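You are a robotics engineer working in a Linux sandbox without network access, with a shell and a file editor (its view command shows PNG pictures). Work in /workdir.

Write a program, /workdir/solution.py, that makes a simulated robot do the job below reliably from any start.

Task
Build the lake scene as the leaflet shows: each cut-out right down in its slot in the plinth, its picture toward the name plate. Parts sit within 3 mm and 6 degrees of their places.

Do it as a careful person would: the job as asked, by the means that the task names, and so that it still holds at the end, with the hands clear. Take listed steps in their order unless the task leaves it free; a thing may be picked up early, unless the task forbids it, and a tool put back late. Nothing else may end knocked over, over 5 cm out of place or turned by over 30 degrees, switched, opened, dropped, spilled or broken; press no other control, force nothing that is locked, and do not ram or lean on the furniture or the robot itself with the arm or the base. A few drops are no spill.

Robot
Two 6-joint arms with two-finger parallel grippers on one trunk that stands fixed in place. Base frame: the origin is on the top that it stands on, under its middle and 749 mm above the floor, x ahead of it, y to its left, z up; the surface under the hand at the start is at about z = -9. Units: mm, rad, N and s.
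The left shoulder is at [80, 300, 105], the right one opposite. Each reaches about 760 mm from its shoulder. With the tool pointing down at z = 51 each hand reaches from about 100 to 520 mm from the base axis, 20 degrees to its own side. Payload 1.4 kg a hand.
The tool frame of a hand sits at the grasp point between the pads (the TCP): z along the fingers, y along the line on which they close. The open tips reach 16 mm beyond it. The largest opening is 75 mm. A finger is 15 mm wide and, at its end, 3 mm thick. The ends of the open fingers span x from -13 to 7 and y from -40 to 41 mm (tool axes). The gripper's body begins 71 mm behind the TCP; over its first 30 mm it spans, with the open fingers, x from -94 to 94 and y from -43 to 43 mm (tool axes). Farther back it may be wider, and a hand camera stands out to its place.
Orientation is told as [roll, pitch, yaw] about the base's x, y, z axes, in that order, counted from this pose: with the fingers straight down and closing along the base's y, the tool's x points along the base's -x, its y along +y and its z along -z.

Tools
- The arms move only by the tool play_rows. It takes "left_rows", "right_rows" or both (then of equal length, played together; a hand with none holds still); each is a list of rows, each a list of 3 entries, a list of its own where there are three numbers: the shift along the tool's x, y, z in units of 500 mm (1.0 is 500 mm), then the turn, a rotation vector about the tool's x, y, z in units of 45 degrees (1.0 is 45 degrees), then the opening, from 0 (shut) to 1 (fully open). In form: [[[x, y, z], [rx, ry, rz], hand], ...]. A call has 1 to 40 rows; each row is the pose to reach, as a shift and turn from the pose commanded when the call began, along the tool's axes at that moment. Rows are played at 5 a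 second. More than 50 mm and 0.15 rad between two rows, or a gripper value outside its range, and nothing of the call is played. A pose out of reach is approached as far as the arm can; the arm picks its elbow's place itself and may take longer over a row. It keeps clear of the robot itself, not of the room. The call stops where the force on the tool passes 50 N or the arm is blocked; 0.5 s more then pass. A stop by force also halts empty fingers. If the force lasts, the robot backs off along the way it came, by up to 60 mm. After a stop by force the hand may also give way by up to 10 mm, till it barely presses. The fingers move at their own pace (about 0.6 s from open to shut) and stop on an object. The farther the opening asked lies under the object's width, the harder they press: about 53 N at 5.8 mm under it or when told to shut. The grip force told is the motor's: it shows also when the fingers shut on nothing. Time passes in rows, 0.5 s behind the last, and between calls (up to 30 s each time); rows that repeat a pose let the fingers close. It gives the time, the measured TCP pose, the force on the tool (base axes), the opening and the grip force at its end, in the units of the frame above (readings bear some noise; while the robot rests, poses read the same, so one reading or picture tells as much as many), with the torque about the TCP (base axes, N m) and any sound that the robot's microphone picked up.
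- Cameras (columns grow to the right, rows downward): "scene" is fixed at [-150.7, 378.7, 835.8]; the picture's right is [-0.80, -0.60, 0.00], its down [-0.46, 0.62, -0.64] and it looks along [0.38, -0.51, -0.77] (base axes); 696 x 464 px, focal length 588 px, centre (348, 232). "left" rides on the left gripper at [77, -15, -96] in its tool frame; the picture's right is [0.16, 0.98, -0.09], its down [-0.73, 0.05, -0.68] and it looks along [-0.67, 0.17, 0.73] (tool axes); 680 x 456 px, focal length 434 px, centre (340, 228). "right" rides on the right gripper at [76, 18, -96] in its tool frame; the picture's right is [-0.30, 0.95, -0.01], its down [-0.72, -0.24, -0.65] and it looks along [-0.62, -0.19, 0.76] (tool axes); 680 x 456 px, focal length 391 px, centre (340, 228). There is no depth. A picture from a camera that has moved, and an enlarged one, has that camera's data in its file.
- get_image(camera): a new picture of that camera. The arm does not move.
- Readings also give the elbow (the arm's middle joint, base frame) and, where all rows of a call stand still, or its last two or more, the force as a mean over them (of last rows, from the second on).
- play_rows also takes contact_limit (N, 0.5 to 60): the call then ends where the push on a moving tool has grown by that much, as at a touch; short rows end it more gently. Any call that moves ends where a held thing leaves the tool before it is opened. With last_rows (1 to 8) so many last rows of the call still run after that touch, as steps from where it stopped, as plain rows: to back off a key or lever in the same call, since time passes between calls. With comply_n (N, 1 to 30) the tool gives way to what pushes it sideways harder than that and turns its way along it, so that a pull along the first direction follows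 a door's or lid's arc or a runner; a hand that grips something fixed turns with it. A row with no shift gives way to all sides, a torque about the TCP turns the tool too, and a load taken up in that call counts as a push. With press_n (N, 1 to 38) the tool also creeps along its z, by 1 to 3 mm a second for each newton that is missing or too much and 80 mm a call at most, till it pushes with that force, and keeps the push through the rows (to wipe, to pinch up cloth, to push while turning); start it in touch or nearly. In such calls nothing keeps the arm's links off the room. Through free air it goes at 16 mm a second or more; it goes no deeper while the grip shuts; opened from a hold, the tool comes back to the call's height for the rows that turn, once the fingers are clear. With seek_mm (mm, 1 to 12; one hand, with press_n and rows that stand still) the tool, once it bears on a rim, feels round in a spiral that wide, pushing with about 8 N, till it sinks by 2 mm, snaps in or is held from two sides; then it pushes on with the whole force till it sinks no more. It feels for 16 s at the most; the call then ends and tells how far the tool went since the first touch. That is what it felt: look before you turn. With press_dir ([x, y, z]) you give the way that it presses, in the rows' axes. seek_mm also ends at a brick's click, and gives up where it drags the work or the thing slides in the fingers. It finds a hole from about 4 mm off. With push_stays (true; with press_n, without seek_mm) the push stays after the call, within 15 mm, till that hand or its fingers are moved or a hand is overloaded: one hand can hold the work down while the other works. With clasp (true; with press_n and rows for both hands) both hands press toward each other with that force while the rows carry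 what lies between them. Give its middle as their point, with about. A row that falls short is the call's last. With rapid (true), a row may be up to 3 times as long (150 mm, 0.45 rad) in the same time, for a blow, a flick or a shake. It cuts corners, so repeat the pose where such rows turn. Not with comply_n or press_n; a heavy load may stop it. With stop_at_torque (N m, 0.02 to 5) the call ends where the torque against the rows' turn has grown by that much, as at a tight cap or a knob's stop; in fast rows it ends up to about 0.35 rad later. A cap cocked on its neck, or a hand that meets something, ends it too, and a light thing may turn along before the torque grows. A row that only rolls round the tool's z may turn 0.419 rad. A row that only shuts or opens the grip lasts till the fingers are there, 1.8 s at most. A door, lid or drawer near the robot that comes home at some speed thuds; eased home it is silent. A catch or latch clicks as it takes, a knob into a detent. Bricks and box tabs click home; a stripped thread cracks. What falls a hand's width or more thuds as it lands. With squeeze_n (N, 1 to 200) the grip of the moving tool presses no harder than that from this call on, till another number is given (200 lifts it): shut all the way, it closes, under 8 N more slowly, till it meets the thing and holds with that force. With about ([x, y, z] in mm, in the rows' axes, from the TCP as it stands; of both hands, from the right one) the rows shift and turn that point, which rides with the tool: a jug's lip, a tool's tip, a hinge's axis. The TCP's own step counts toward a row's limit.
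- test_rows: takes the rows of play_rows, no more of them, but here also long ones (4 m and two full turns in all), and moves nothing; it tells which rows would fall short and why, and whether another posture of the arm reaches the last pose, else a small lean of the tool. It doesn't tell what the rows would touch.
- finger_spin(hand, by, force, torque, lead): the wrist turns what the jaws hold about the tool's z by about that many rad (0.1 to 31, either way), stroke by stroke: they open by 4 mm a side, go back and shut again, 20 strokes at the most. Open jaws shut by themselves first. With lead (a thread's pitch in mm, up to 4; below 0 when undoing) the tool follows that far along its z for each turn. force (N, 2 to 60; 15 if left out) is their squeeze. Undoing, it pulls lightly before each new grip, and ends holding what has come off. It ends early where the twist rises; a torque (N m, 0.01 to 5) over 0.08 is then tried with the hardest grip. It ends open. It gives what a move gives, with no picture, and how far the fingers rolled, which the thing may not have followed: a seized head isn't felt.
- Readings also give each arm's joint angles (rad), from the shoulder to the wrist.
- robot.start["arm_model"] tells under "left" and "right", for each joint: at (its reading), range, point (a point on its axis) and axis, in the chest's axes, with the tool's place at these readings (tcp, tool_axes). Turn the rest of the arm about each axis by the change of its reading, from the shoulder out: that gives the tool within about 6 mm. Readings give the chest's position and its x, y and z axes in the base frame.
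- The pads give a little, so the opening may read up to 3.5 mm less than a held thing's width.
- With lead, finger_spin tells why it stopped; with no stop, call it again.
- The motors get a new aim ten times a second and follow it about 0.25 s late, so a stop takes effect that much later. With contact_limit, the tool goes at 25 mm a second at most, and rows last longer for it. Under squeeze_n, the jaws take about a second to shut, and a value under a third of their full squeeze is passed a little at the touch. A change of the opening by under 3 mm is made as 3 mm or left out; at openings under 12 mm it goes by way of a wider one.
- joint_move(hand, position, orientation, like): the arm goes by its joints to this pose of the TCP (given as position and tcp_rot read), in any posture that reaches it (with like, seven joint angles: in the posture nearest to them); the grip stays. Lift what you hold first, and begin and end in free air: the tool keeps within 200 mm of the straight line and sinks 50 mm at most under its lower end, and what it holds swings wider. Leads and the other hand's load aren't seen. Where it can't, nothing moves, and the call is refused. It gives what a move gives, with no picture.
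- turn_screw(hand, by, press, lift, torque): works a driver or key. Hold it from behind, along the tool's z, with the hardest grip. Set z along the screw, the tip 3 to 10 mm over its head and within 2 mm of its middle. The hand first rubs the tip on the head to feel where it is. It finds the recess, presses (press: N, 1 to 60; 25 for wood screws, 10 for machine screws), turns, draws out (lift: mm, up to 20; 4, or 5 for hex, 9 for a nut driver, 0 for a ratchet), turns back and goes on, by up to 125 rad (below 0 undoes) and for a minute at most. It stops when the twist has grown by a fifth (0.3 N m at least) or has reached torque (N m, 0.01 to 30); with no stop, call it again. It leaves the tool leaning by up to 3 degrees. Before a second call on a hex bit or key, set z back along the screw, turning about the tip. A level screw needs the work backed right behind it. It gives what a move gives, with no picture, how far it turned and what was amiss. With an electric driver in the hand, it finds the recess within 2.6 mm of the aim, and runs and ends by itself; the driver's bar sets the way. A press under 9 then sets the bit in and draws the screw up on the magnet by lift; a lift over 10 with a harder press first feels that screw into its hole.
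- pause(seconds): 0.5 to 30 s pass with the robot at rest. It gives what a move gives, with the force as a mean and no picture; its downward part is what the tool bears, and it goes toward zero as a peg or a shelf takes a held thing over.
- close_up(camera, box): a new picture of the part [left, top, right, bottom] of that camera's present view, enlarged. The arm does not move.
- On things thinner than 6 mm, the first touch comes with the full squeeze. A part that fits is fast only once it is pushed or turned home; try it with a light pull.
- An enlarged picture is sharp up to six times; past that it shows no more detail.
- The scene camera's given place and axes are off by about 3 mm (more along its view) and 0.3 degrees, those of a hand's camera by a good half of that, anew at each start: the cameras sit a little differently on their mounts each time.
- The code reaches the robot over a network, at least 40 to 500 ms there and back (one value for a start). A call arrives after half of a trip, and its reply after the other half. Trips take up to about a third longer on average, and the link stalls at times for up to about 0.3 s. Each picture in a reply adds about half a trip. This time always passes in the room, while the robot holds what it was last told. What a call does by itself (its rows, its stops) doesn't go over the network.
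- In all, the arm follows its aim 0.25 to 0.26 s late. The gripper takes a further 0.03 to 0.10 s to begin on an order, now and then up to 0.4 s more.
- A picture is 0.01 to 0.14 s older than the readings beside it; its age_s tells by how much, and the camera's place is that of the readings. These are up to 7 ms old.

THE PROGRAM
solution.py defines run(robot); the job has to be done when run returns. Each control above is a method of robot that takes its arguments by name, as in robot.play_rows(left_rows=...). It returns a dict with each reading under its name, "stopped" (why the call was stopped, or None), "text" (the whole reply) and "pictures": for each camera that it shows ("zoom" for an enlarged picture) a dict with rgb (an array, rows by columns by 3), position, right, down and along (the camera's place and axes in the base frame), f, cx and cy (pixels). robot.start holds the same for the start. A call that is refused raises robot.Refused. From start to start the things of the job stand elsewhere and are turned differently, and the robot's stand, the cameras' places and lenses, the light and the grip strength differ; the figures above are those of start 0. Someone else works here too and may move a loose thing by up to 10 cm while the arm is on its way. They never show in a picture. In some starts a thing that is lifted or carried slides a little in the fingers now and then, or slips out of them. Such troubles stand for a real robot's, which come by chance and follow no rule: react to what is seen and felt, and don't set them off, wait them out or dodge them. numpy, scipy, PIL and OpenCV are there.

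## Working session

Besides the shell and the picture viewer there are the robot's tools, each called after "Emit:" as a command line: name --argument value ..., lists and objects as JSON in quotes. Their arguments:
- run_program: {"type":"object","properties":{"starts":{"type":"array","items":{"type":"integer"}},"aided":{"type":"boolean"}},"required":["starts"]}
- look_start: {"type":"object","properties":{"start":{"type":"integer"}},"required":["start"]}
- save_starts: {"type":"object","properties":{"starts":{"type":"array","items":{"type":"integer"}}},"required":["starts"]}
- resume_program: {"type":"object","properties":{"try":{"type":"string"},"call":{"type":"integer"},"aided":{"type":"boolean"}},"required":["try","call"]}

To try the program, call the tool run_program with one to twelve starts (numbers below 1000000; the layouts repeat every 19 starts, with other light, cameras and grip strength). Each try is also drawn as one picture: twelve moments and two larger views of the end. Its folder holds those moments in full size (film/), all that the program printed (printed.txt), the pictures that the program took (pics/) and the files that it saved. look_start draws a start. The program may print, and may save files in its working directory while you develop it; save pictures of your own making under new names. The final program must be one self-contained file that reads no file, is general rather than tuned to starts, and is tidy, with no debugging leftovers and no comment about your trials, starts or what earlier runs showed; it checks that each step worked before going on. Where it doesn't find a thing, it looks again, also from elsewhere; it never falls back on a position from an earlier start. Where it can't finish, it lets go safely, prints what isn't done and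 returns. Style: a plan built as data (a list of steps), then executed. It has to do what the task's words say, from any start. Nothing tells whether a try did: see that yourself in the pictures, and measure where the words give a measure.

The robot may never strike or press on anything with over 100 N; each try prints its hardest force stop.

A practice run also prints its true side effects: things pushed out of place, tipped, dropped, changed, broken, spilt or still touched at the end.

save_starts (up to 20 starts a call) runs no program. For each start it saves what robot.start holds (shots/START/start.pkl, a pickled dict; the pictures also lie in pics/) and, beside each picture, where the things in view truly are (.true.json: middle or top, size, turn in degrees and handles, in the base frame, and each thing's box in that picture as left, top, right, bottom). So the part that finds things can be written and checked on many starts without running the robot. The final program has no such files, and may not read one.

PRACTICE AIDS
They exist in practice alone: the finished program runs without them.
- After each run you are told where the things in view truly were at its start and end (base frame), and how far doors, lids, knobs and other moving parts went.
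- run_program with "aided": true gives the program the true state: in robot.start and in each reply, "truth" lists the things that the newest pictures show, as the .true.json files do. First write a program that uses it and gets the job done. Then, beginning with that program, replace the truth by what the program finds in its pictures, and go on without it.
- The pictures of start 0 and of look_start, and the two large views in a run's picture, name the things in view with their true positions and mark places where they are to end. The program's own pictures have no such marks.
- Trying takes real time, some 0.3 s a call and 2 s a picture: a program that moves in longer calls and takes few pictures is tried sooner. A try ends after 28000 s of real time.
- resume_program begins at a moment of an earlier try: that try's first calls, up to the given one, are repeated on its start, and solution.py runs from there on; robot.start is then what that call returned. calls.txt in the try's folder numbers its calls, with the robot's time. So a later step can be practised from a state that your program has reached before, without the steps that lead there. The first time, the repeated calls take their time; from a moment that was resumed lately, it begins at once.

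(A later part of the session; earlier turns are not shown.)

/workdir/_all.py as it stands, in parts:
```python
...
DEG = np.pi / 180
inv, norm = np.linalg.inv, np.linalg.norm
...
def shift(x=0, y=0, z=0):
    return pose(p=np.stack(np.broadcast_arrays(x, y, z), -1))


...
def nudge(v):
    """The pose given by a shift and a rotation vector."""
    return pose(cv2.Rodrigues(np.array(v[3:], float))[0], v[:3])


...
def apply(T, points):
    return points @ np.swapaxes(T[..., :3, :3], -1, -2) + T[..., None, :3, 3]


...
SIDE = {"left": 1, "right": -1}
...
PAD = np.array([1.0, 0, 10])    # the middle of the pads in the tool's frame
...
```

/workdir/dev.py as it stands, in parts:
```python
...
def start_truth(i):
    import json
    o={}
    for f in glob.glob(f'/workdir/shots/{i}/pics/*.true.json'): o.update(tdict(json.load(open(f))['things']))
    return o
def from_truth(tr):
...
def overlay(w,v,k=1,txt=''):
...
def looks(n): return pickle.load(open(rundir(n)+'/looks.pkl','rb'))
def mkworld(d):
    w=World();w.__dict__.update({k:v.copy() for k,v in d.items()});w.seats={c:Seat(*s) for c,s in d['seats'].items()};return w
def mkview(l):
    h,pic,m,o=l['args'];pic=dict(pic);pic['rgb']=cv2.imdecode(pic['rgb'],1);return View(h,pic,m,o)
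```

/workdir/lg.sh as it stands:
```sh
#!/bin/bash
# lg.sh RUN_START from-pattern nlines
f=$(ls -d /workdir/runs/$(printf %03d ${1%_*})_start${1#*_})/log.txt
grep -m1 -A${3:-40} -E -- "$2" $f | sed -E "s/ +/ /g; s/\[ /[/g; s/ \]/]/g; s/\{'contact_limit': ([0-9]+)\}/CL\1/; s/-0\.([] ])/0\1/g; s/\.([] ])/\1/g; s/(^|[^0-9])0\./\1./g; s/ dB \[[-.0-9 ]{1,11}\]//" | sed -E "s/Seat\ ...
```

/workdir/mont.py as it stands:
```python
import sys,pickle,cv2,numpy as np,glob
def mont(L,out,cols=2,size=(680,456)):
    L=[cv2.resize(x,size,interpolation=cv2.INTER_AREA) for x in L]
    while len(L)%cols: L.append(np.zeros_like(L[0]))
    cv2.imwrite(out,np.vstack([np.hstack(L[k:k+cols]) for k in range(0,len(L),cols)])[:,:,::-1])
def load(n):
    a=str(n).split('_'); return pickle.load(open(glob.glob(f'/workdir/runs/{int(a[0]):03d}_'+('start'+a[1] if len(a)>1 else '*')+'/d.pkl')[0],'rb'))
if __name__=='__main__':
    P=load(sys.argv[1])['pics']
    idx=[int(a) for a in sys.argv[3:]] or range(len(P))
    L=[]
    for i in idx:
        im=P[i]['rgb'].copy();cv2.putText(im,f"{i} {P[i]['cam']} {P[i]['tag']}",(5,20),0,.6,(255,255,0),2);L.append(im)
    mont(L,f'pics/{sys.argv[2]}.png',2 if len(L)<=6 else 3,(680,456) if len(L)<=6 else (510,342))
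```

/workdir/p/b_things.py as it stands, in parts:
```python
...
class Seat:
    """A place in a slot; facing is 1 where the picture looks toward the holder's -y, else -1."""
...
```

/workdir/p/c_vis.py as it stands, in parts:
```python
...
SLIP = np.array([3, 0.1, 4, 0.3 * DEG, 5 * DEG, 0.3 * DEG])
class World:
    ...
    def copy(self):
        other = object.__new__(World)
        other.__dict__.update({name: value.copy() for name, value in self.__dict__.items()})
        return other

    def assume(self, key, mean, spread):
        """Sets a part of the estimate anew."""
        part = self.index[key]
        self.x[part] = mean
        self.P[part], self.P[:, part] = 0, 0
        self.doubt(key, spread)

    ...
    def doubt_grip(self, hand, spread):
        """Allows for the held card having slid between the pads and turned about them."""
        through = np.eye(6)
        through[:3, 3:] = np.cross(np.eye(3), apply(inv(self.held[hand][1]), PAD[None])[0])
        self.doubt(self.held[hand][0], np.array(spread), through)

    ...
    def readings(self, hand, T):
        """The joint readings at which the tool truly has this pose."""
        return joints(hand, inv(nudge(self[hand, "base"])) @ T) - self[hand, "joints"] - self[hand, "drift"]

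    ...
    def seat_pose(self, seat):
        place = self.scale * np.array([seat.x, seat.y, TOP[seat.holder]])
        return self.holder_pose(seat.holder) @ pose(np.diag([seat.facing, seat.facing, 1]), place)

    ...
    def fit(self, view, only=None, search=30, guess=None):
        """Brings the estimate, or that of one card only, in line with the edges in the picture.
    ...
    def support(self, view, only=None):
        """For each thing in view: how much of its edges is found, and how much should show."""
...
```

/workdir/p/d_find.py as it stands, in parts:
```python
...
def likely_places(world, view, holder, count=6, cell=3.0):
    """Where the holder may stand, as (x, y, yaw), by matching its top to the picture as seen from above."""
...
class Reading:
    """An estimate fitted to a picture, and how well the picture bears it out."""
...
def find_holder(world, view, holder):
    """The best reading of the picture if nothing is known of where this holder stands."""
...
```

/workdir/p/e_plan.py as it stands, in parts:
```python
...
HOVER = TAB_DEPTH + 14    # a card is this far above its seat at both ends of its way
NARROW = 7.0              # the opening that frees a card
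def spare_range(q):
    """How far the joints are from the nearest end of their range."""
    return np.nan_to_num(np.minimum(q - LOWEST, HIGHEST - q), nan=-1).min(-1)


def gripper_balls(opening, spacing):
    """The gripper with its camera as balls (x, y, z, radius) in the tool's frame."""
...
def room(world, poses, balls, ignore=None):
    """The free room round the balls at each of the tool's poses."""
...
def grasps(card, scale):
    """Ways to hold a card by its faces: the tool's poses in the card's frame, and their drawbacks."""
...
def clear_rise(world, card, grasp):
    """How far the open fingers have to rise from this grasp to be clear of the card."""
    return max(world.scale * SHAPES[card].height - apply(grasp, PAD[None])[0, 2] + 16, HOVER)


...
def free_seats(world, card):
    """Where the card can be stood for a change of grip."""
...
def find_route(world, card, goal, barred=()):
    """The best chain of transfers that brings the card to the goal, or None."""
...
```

View /workdir/runs/018_start5/film.png

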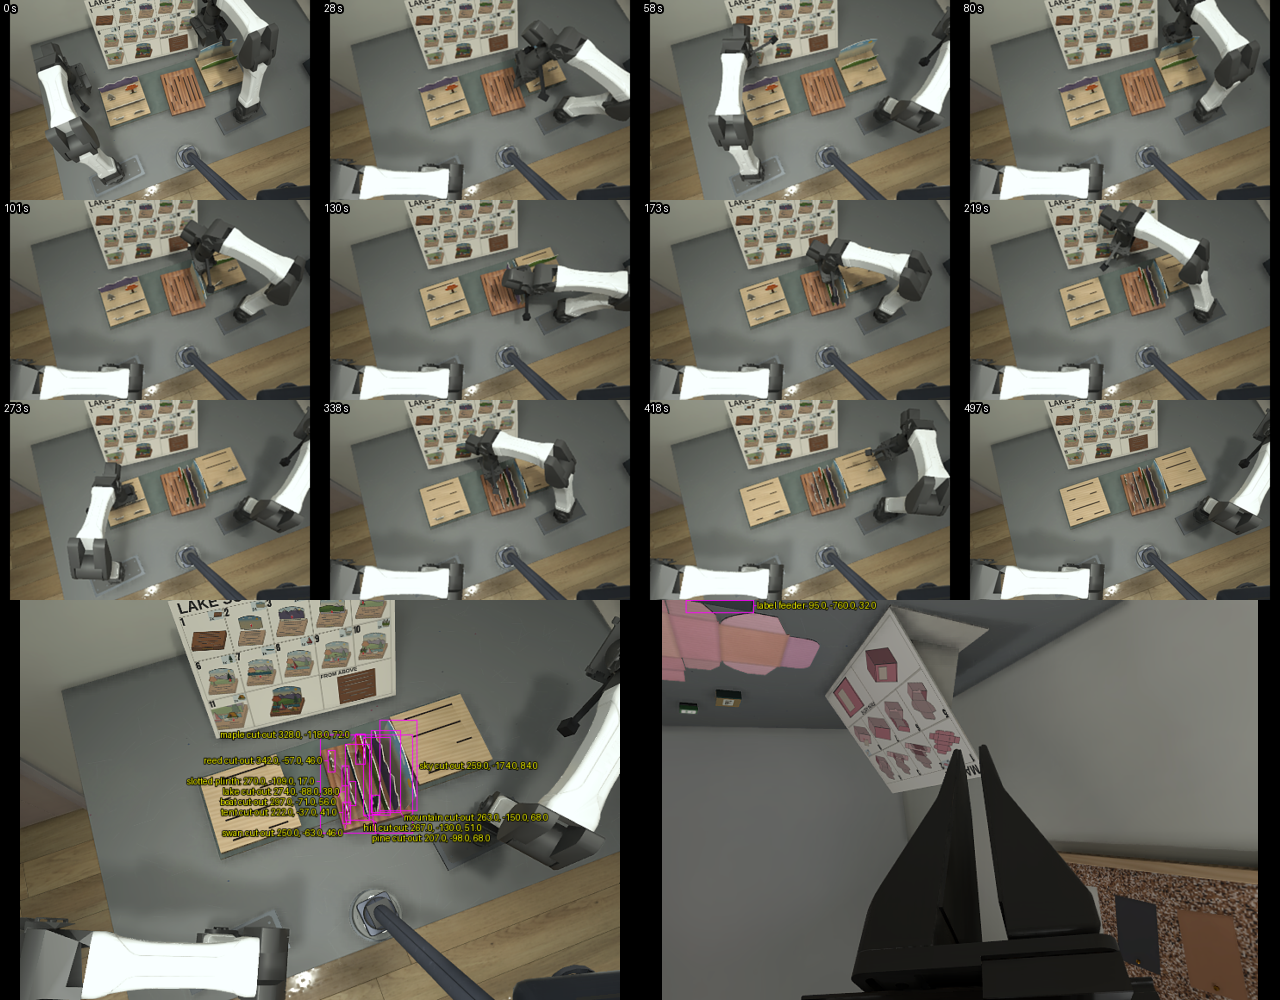

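```bash
cd /workdir && cat > sl.py <<'E'
from dev import *
# sl.py RUN idx... [RUN idx...] (suffix r = raw picture) -> pics/m1.png
o=[]
for a in sys.argv[1:]:
    if '_' in a: L=looks(a);r=a;continue
    l=L[int(a.rstrip('r'))];v=mkview(l)
    o.append(v.rgb if a.endswith('r') else overlay(mkworld(l['after']),v,1,r+' L'+a))
mont(o,'pics/m1.png',min(len(o),2 if len(o)<=4 else 3),(680,456) if len(o)<=4 else (560,376))
E
python3 sl.py 18_0 24 18_13 2 4 7 18_16 2 10; ./lg.sh 18_0 '== find' 90 | grep -v '^ c' | head -28;  python3 -c "
from dev import *
for r in('18_0','18_13','18_16','18_5'):
    l=looks(r)[-1];w=mkworld(l['after']);t=from_truth(start_truth(int(r[3:])))
    print(r,w.scale,t.scale,w['table'],t['table'],w['plinth'],t['plinth'],w['board'],t['board'])
    for h in SIDE: print('  ',w[h,'base']/[1,1,1,DEG,DEG,DEG],w[h,'joints']/DEG,w[h,'mount'][:3])
"
```

```text
== find_holders 
 L0 c6 
 L1 c8 plin:.83/331 dP [-8.3 -1.8 1] 
== read_racks 
 L2 c10 boar:.72/209 plin:.88/273 dP [-6.5 -2.1 1.6] dB [-7.7 -1.2 1.6] 
 L3 c12 boar:.67/108 
 L4 c16 boar:.81/147 plin:.91/134 reed:.55/50 sky:.50/27 dP [4.3 4.5 0] 
 L5 c18 boar:.70/151 plin:.80/264 
 L6 c20 boar:.80/158 dP [-.5 -.7 -.1] 
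== pick sky right ('board', x=235, y=72, f1) pad[7.4 97.4] lean8
 L7 c24 boar:.83/100 plin:.93/201 sky:.76/58 dP [0 -.6 0] 
 L8 c26 boar:.73/90 plin:.89/173 sky:.65/48 
 L9 c29 boar:.82/79 plin:.87/138 sky:.66/48 
 L10 c32 boar:.78/88 plin:.85/186 sky:.97/21 
 L11 c34 boar:.76/88 plin:.89/242 sky:.96/47 | grip [.1 -.2 0 -.1 0 .1] true[-3.8 7.3 -4.8]t0 
== place sky right ('plinth', x=0, y=63, f1)
 L12 c36 boar:.76/97 plin:.84/265 sky:.98/46 | grip [.1 .2 0 0 0 0] true[1.6 5.4 -6.6]t9 
 L13 c38 boar:.83/149 plin:.84/211 sky:.96/47 | grip [.1 0 .1 -.1 0 0] true[3 6.3 -6.1]t0 
 L14 c40 boar:.84/150 plin:.84/191 sky:.91/47 | grip [.2 0 .1 -.1 0 0] true[2.3 6.1 -5.8]t1 
 L15 c46 boar:.84/147 plin:.78/208 sky:.94/21 | grip [.2 .1 .1 -.1 -.1 0] true[1.5 5.8 -5.5]t0 
 L16 c50 boar:.83/65 plin:.89/69 sky:.74/111 
== seen sky [-.2 -.1] [0 .3 -.1 -.2 0 0] true[.4 0 .3]t0
== pick mountain right ('board', x=235, y=24, f-1) pad[29.8 67.9] lean-8
 L17 c53 boar:.87/162 moun:.93/48 dP [-.2 .6 0] 
 L18 c55 boar:.77/136 moun:.92/48 
 L19 c58 boar:.79/133 moun:.81/52 
 L20 c61 boar:.78/145 moun:.98/32 
 L21 c63 boar:.87/148 moun:.94/58 | grip [0 -.1 0 0 0 .1] true[4 -6.7 -5.6]t0 
18_0 0.9287224116477684 0.9298507462686567 [-3.45] [-9.] [223.65 -68.86   5.8 ] [229.   -66.    -0.47] [256.7  -60.92  -1.48] [262.   -57.    -1.48]
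   [-4.09 -3.95 -1.45  0.11 -0.99  0.  ] [-0.02  0.27 -0.05 -0.68 -0.39 -1.07] [-0.72 -1.2   0.87]
   [ 4.43  4.39  1.06  0.19 -1.42 -0.  ] [-0.27  0.56  0.14  2.28 -1.63  4.37] [ 1.3  -0.16  1.31]
18_13 0.9374652887103767 0.935820895522388 [-3.3] [-3.] [264.32 -58.54   1.33] [268.   -57.    -1.82] [287.79 -86.26  -1.67] [292.   -84.    -1.68]
   [ 7.26 -4.08 -0.64  0.15 -1.13 -0.02] [-0.    0.93  0.29  2.02  0.81 -3.41] [-0.09 -0.89 -0.19]
   [-7.11  3.94  0.21 -0.05 -1.57  0.02] [ 0.36  0.06 -0.17 -1.24 -2.62  0.81] [-0.27  0.13 -0.  ]Traceback (most recent call last):
  File "<string>", line 4, in <module>
    l=looks(r)[-1];w=mkworld(l['after']);t=from_truth(start_truth(int(r[3:])))
                                           ~~~~~~~~~~^^^^^^^^^^^^^^^^^^^^^^^^^
  File "/workdir/dev.py", line 21, in from_truth
    w=World();b=tr['board'];s=b['size'][0]/670
                ~~^^^^^^^^^
KeyError: 'board'
```

View /workdir/pics/m1.png

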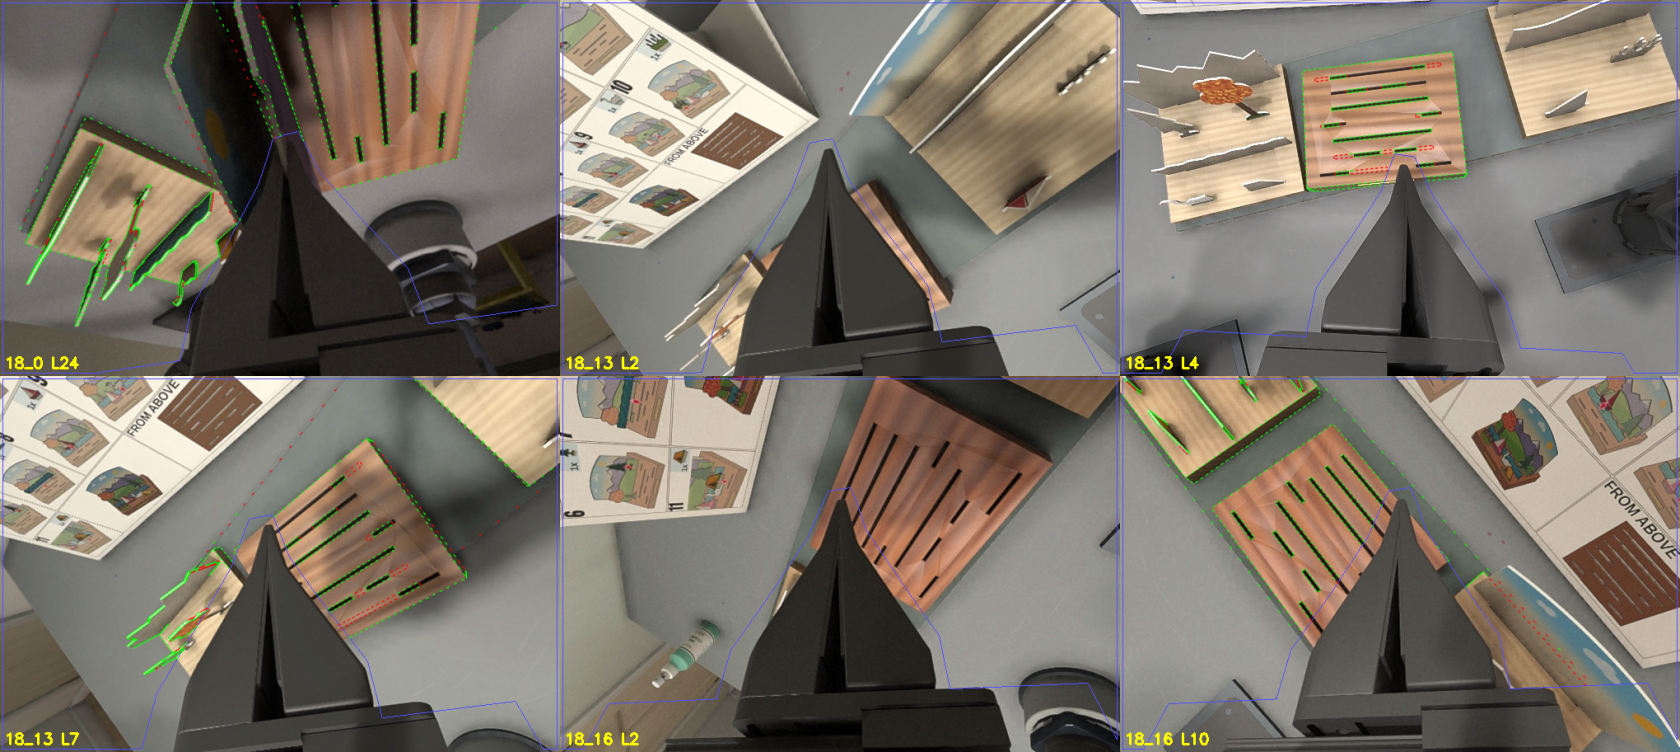

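```bash
cd /workdir && cat > t_a.py <<'E'
from dev import *
o=[]
for r,i in(('18_13',1),('18_16',1),('18_16',3)):
    l=looks(r)[i];w=mkworld(l['after']);v=mkview(l)
    print(r,l['truth'].get('board',{}).get('centre'),w['plinth'],l['truth']['plinth']['centre'])
    t=w.copy();t.holders=['board','plinth']
    for p in likely_places(w,v,'board'):
        t.assume('board',p,[40,40,10*DEG]);R=Reading(t,v,15,search=24)
        print('  ',np.array(p)/[1,1,DEG],R.world['board']/[1,1,DEG],round(R.score),R.support.get('board'))
    o.append(overlay(find_holder(w,v,'board').world,v))
mont(o,'pics/m1.png',3,(560,376))
w=mkworld(looks('18_16')[-1]['after']);print(w.seats)
for h in SIDE: print('  ',w[h,'base']/[1,1,1,DEG,DEG,DEG],w[h,'joints']/DEG,w[h,'mount'][:3])
poses,_=grasps('sky',w.scale)
for seat in[w.seats['sky'],Seat('plinth',0,63,1)]+list(free_seats(w,'sky')):
    tools=w.seat_pose(seat)@shift(z=np.array([0,25]))@poses[:,None]
    print(seat,[((spare_range(w.readings(h,tools)).min(-1)>DEG)&(poses[:,1,1]*k>0)).sum().item() for h in SIDE for k in(1,-1)])
E
python3 t_a.py
```

```text
18_13 [292.0, -84.0, 8.0] [267.51 -67.58   4.47] [268.0, -57.0, 18.0]
   [292.51 -90.58 -96.  ] [291.39 -92.41 -95.33] 122 [127.36 212.67]
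   [ 265.51  -87.58 -102.  ] [266.9  -91.31 -96.87] 79 [ 88.18 221.64]
   [307.51 -93.58 -99.  ] [292.5  -92.57 -95.35] 122 [129.17 214.88]
   [295.51 -75.58 -96.  ] [284.79 -89.69 -93.15] 85 [ 92.44 212.74]
   [ 238.51 -201.58 -102.  ] [ 249.69 -209.69  -97.61] 45 [ 25.6  158.69]
   [ 244.51 -171.58 -102.  ] [ 253.32 -181.05  -97.66] 52 [ 31.74 159.17]
18_16 [283.0, -147.0, 5.0] [ 277.47 -157.5     4.6 ] [273.0, -158.0, 16.0]
   [ 167.47 -297.5  -120.  ] [ 165.53 -327.06 -116.79] 37 [ 10.75 115.74]
   [ 383.47 -297.5   -63.  ] [ 388.27 -299.48  -65.97] 57 [10.73 79.99]
   [ 368.47 -297.5   -66.  ] [ 370.72 -280.55  -66.06] 55 [ 9.49 80.94]
   [ 182.47 -297.5  -117.  ] [ 181.15 -291.2  -114.68] 44 [  8.71 100.09]
   [ 152.47 -297.5  -120.  ] [ 156.44 -325.78 -116.41] 47 [ 7.16 88.65]
   [ 197.47 -297.5  -114.  ] [ 200.95 -285.74 -110.47] 52 [10.99 89.81]
18_16 [283.0, -147.0, 5.0] [ 279.89 -157.91    4.59] [273.0, -158.0, 16.0]
   [ 169.89 -297.91 -120.  ] [ 173.89 -304.35 -115.71] 46 [10.46 98.81]
   [ 382.89 -297.91  -63.  ] [ 382.12 -283.34  -65.81] 54 [ 9.26 81.93]
   [ 367.89 -297.91  -66.  ] [ 378.12 -293.23  -65.62] 50 [ 15.23 102.52]
   [ 184.89 -297.91 -120.  ] [ 193.11 -288.47 -122.25] 52 [ 5.89 84.38]
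   [ 154.89 -297.91 -120.  ] [ 147.72 -328.34 -117.94] 48 [ 5.56 82.92]
   [ 199.89 -297.91 -114.  ] [ 214.38 -283.46 -113.31] 52 [10.97 90.89]
{'lake': Seat(holder='board', x=-235, y=-24, facing=-1), 'maple': Seat(holder='board', x=-187, y=24, facing=1), 'hill': Seat(holder='board', x=-235, y=72, facing=-1), 'mountain': Seat(holder='board', x=235, y=24, facing=-1), 'tent': Seat(holder='board', x=-190, y=-72, facing=-1), 'pine': Seat(holder='board', x=-285, y=24, facing=-1), 'boat': Seat(holder='board', x=190, y=-72, facing=-1), 'swan': Seat(holder='board', x=-280, y=-72, facing=1), 'sky': Seat(holder='board', x=235, y=72, facing=1), 'reed': Seat(holder='board', x=285, y=-24, facing=-1)}
   [ 4.25  0.23 -0.65  0.13 -0.35  0.02] [ 0.41  0.43  0.29  0.36 -1.11 -0.89] [-0.34 -1.11 -0.28]
   [-4.3   0.19  0.29  0.02 -0.36 -0.02] [-0.15 -0.08 -0.18 -0.94 -0.38  1.12] [-0.24  0.18  0.38]
Seat(holder='board', x=235, y=72, facing=1) [0, 0, 112, 120]
Seat(holder='plinth', x=0, y=63, facing=1) [4, 0, 92, 95]
Seat(holder='plinth', x=0, y=63, facing=1) [4, 0, 92, 95]
Seat(holder='plinth', x=0, y=63, facing=-1) [0, 4, 95, 92]
Seat(holder='plinth', x=0, y=42, facing=1) [9, 0, 86, 104]
Seat(holder='plinth', x=0, y=42, facing=-1) [0, 9, 104, 86]
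Seat(holder='plinth', x=0, y=21, facing=1) [15, 0, 78, 104]
Seat(holder='plinth', x=0, y=21, facing=-1) [0, 15, 104, 78]
Seat(holder='plinth', x=0, y=-21, facing=1) [30, 0, 58, 104]
Seat(holder='plinth', x=0, y=-21, facing=-1) [0, 30, 104, 58]
Seat(holder='board', x=235, y=72, facing=1) [0, 0, 112, 120]
Seat(holder='board', x=235, y=72, facing=-1) [0, 0, 120, 112]
```

View /workdir/pics/m1.png

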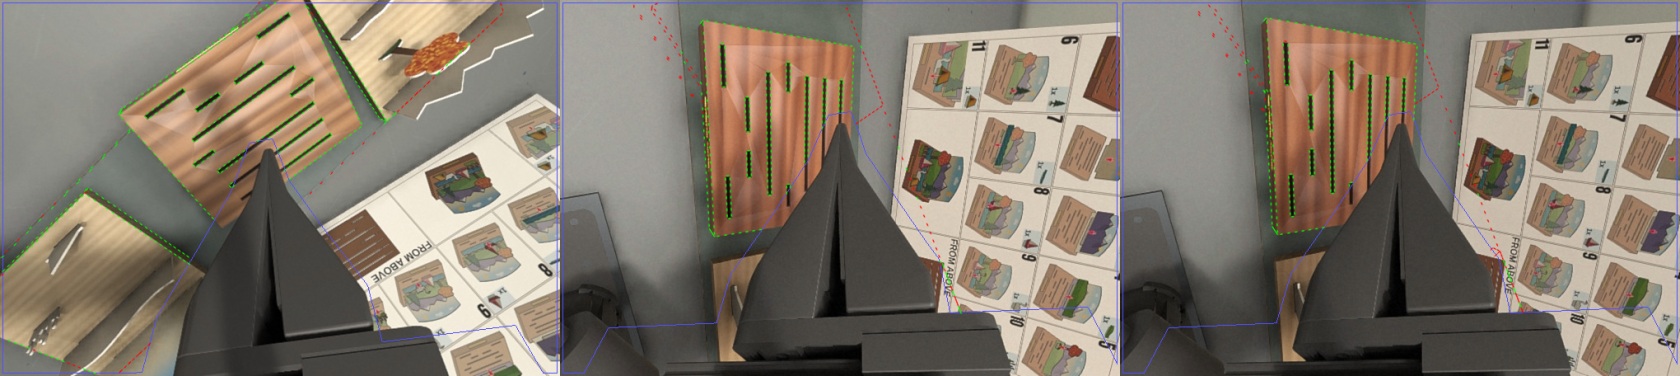

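```bash
cd /workdir && cat > t_a.py <<'E'
from dev import *
w=mkworld(looks('18_16')[-1]['after'])
print(w['board'],w['plinth'],w['table'],w.scale)
poses,_=grasps('sky',w.scale)
rises = np.array([[0, HOVER / 2, clear_rise(w, 'sky', T)] for T in poses])
for seat in[w.seats['sky'],Seat('plinth',0,63,1)]:
    tools=w.seat_pose(seat)@shift(z=rises)@poses[:,None]
    ok=spare_range(w.readings('right',tools)).min(-1)>DEG
    fr=room(w,tools,gripper_balls(NARROW,8),ignore='sky').min(-1)
    print(seat,np.percentile(fr[ok],[0,50,100]))
    for k in(1,-1):
      print(k,sorted({round(np.arcsin(p[2,0])/DEG) for p in poses[ok&(poses[:,1,1]*k>0)]}),sorted({round(np.arcsin(p[2,0])/DEG) for p in poses[ok&(fr>-4)&(poses[:,1,1]*k>0)]}))
print(find_route(w,'sky',Seat('plinth',0,63,1)))
E
python3 t_a.py; tail -12 runs/018_start16/log.txt
```

```text
[ 284.25 -147.71   -1.68] [ 274.1  -158.92    4.59] [-3.54] 0.9914360400129582
Seat(holder='board', x=235, y=72, facing=1) [31.51 35.   35.  ]
1 [-32, -24, -16, -8] [-32, -24, -16, -8]
-1 [0, 8, 16, 24, 32] [0, 8, 16, 24, 32]
Seat(holder='plinth', x=0, y=63, facing=1) [29.34 35.   35.  ]
1 [8, 16, 24, 32] [8, 16, 24, 32]
-1 [-32, -24, -16, -8] [-32, -24, -16, -8]
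None
Traceback (most recent call last):
  File "solution.py", line 1295, in run
    try: _run(_Proxy(robot))
         ~~~~^^^^^^^^^^^^^^^
  File "solution.py", line 1216, in run
    getattr(builder, step)(*arguments)
    ~~~~~~~~~~~~~~~~~~~~~~^^^^^^^^^^^^
  File "solution.py", line 1205, in put
    raise Trouble("no way to bring the %s to its slot" % card)
<run_path>.Trouble: no way to bring the sky to its slot

cpu 12.321789958
```

```bash
cd /workdir && cat > t_a.py <<'E'
from dev import *
L=looks('18_0');o=[];U=np.array([1,1,1,DEG,DEG,DEG])
g0=mkworld(L[21]['after'])['mountain'].copy()
for i in(21,22,23,24,25,26):
    l=L[i];v=mkview(l);w=mkworld(l['after']);s0=w.support(v,'mountain')['mountain']
    w.assume('mountain',g0,np.zeros(6));s1=w.support(v,'mountain')['mountain'];w.doubt_grip('right',SLIP)
    R=Reading(w,v,only='mountain',search=40);w=R.world
    G=w.held['right'][1];pad=apply(inv(G),PAD[None])
    print(i,s0,s1,R.support['mountain'],w['mountain']/U,'pad',apply(nudge(w['mountain']),pad)-pad,l['truth']['mountain'])
    if i in(21,22,24): o.append(overlay(w,v,3)[0:600,650:1350]);o.append(cv2.resize(v.rgb,None,fx=3,fy=3,interpolation=cv2.INTER_CUBIC)[0:600,650:1350])
mont(o[::2]+o[1::2],'pics/m1.png',3,(525,450))
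E
python3 t_a.py | cut -c1-260
```

```text
21 [54.14 57.53] [54.14 57.53] [54.2  57.66] [-0.45 -0.12  0.47 -0.07  0.43  0.16] pad [[0.06 0.04 0.25]] {'name': 'mountain cut-out', 'centre': [305.0, -272.0, 73.0], 'size': [164.0, 2.0, 90.0], 'yaw': 95.0, 'tilt': 0, 'foot_top_z': [28.0, 118.0]}
22 [41.15 54.52] [37.8  56.93] [41.44 55.29] [-0.32  0.48  2.01  0.27  1.01 -0.2 ] pad [[0.87 0.05 1.49]] {'name': 'mountain cut-out', 'centre': [257.0, -73.0, 100.0], 'size': [164.0, 2.0, 90.0], 'yaw': -45.0, 'tilt': 5, 'foot_top_z': [49.0, 152.0]}
23 [48.13 54.47] [49.88 56.93] [50.3  56.51] [ 1.1  -0.17 -0.32 -0.13 -0.73  0.11] pad [[0.23 0.03 0.05]] {'name': 'mountain cut-out', 'centre': [249.0, -33.0, 82.0], 'size': [164.0, 2.0, 90.0], 'yaw': -27.0, 'tilt': 1, 'foot_top_z': [35.0, 129.0]}
24 [45.2  54.43] [41.03 57.61] [42.09 56.01] [-0.28 -0.05  2.39 -0.1   1.03 -0.08] pad [[0.94 0.03 1.85]] {'name': 'mountain cut-out', 'centre': [247.0, -33.0, 73.0], 'size': [164.0, 2.0, 90.0], 'yaw': -27.0, 'tilt': 2, 'foot_top_z': [26.0, 120.0]}
25 [46.43 54.44] [49.31 58.22] [49.49 57.75] [-1.37 -0.42  1.02 -0.28  1.19  0.25] pad [[0.04 0.03 0.4 ]] {'name': 'mountain cut-out', 'centre': [248.0, -32.0, 75.0], 'size': [164.0, 2.0, 90.0], 'yaw': -27.0, 'tilt': 1, 'foot_top_z': [30.0, 120.0]}
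26 [46.93 54.45] [42.12 58.22] [43.7  56.73] [-1.71 -0.16  2.88 -0.18  2.2  -0.02] pad [[0.87 0.03 1.71]] {'name': 'mountain cut-out', 'centre': [248.0, -33.0, 73.0], 'size': [164.0, 2.0, 90.0], 'yaw': -27.0, 'tilt': 1, 'foot_top_z': [28.0, 119.0]}
```

View /workdir/pics/m1.png

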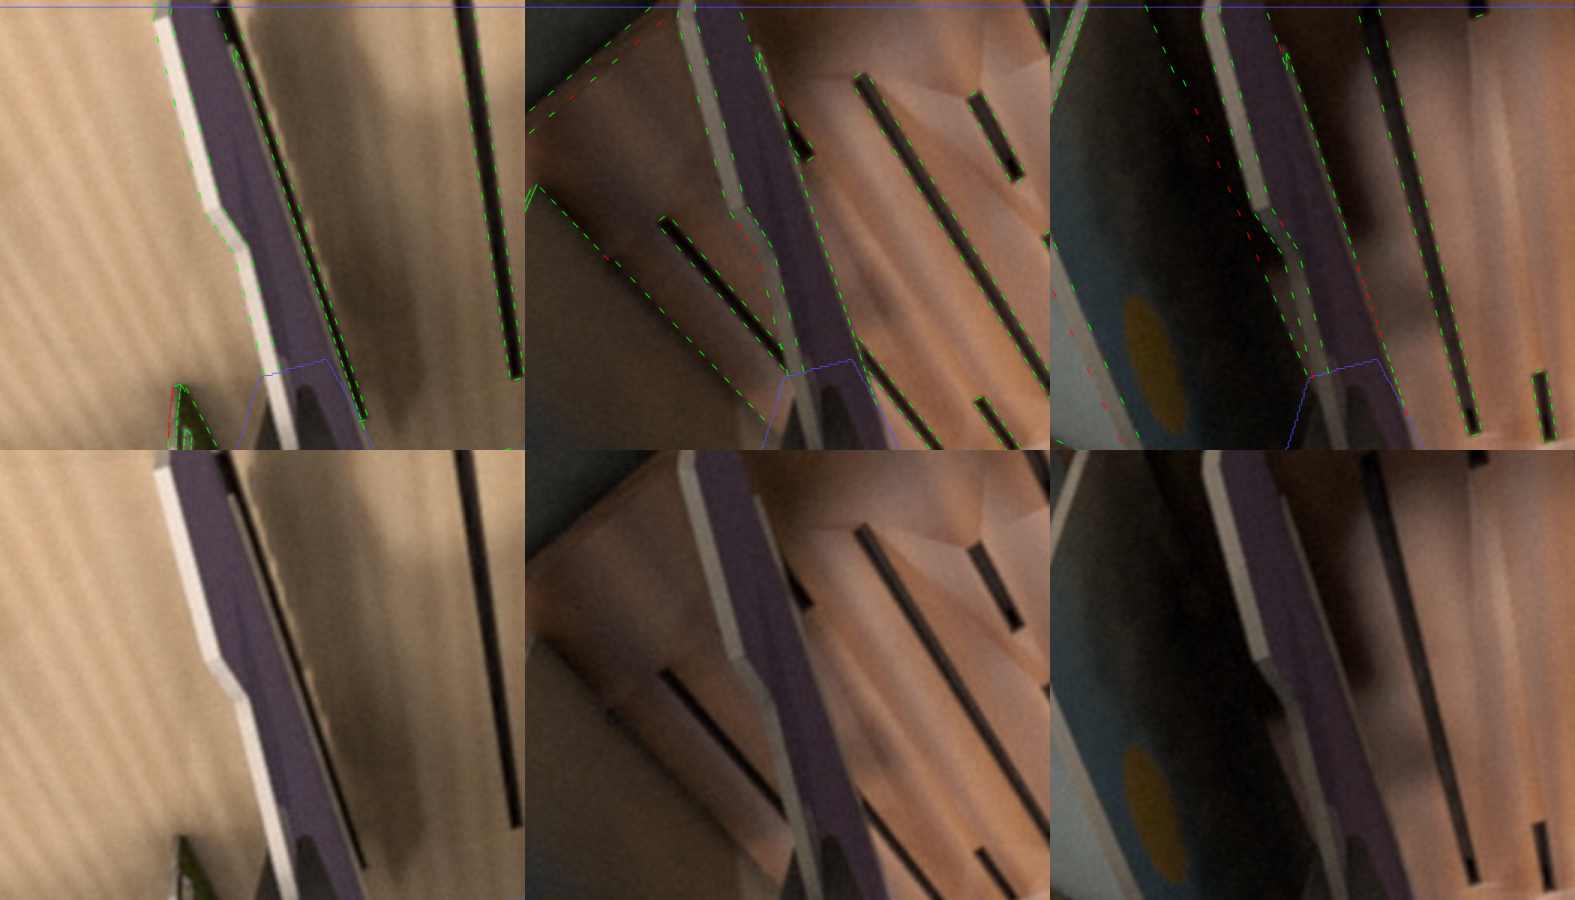

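```bash
cd /workdir && cat > t_a.py <<'E'
from dev import *
U=np.array([1,1,1,DEG,DEG,DEG])
for r in('18_5','18_0'):
  L=looks(r);wf=mkworld(L[-1 if r=='18_5' else 21]['after']);R={}
  for i,l in enumerate(L):
    w=mkworld(l['after'])
    if not w.held: continue
    v=mkview(l);h=v.hand;c=w.held[h][0];w[h,'mount'][:]=wf[h,'mount']
    w.assume(c,0,np.zeros(6));w.doubt_grip(h,[.01,1,.01,1e-5,1e-5,1e-5]);w.fit(v,only=c)
    R.setdefault((h,c),[]).append(round(float(w[c][1]*w.held[h][1][1,1]),2))
  for k,x in R.items(): print(k,x[:9])
E
python3 t_a.py; ./lg.sh 18_5 '== place maple' 19 150;  grep -c 'n7.* at \[.* \(9\|10\|11\)\.' runs/018_start5/log.txt
```

```text
('right', 'sky') [0.15, 0.1, 0.11, 0.09, 0.02]
('right', 'mountain') [0.04, -0.0, 0.0, -0.01, -0.05]
('right', 'hill') [0.1, 0.09, 0.08, 0.06, 0.05]
('right', 'maple') [0.14, 0.11, 0.1, 0.1, 0.08]
('left', 'pine') [-0.23, -0.16, -0.19, -0.19, -0.17]
('left', 'lake') [0.16, 0.23, 0.18, 0.17, 0.09]
('right', 'boat') [0.12, 0.07, 0.1, 0.07, 0.07, 0.07, 0.11]
('left', 'swan') [0.1, 0.21, 0.13, 0.22, 0.03]
('right', 'reed') [0.15, 0.09, 0.09, 0.12, 0.1]
('left', 'tent') [0.11, 0.12, 0.15, 0.14, 0.08]
('right', 'sky') [-0.03, -0.11, -0.13, -0.13, -0.17]
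('right', 'mountain') [-0.08, -0.21, -0.21, -0.25, -0.06, -0.09, -0.02, -0.02, -0.0]
== place maple right ('plinth', x=-58.7, y=0, f1)
 c129 r n15 t203 lag [-.4 -.2 .7] F [2 2 1] w 1.3 
 L42 c130 boar:.88/81 mapl:.94/59 plin:.92/25 | grip [-.1 -.3 0 -.3 0 -.2] true[8.3 -2.7 -2.8]t4 
 c131 r n7 t205 at [1.3 -.6 23.9 .1 0 .2] F [2 2 2] w 1.3 
 L43 c132 boar:.66/17 mapl:.93/59 plin:.86/21 | grip [-.1 -.4 .1 -.4 0 -.2] true[8.6 .1 -1.8]t0 
 c133 r n2 t206 at [-.7 .3 16.2 -.1 0 -.4] F [0 0 2] w 1.3 
 L44 c134 boar:.55/12 mapl:.93/59 plin:.95/24 | grip [-.1 -.4 .1 -.4 0 -.3] true[8.8 .7 -2.1]t0 
 c135 r n1 t208 at [1.1 1 13.8 .1 -.1 -.4] F [1 2 1] w 1.3 
 c136 r n1 t208 at [.5 1.1 13.3 .3 .1 .1] F [2 2 2] w 1.3 
 c137 r n1 t209 at [-.2 .1 12.7 -.1 0 -.1] F [1 1 1] w 1.3 
 c138 r n4 t211 at [0 -.6 7.2 -.2 .2 -.1] F [2 2 1] w 1.3 
 c139 r n3 t212 at [-.4 0 -.5 -.2 .2 -.1] F [0 0 1] w 1.3 
 c140 r n1 t213 at [-.1 -.2 1.5 -.1 0 0] F [-2 -2 -2] w 1.3 
 L45 c141 boar:.60/12 mapl:.96/52 plin:.91/33 | grip [0 -.4 .1 -.4 0 -.3] true[8.5 .5 -2.1]t0 
 c142 r n3 t215 at [-.8 .1 1.5 -.1 .1 0] F [-1 0 0] w 6.8 
 c143 r n4 t216 lag [-1.4 1 -1.7] F [-2 -2 -3] w 6.8 
 c144 r n10 t219 lag [1.3 1.5 -.4] F [-5 -5 -3] w 6.8 
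 L46 c145 boar:.83/84 mapl:.83/84 plin:.92/80 
== seen maple [.8 .6] [.1 -.6 .7 .1 .3 .1] true[.9 0 .3]t0
== pick pine left ('board', x=-285, y=24, f-1) pad[-6 42.8] lean16
2
```

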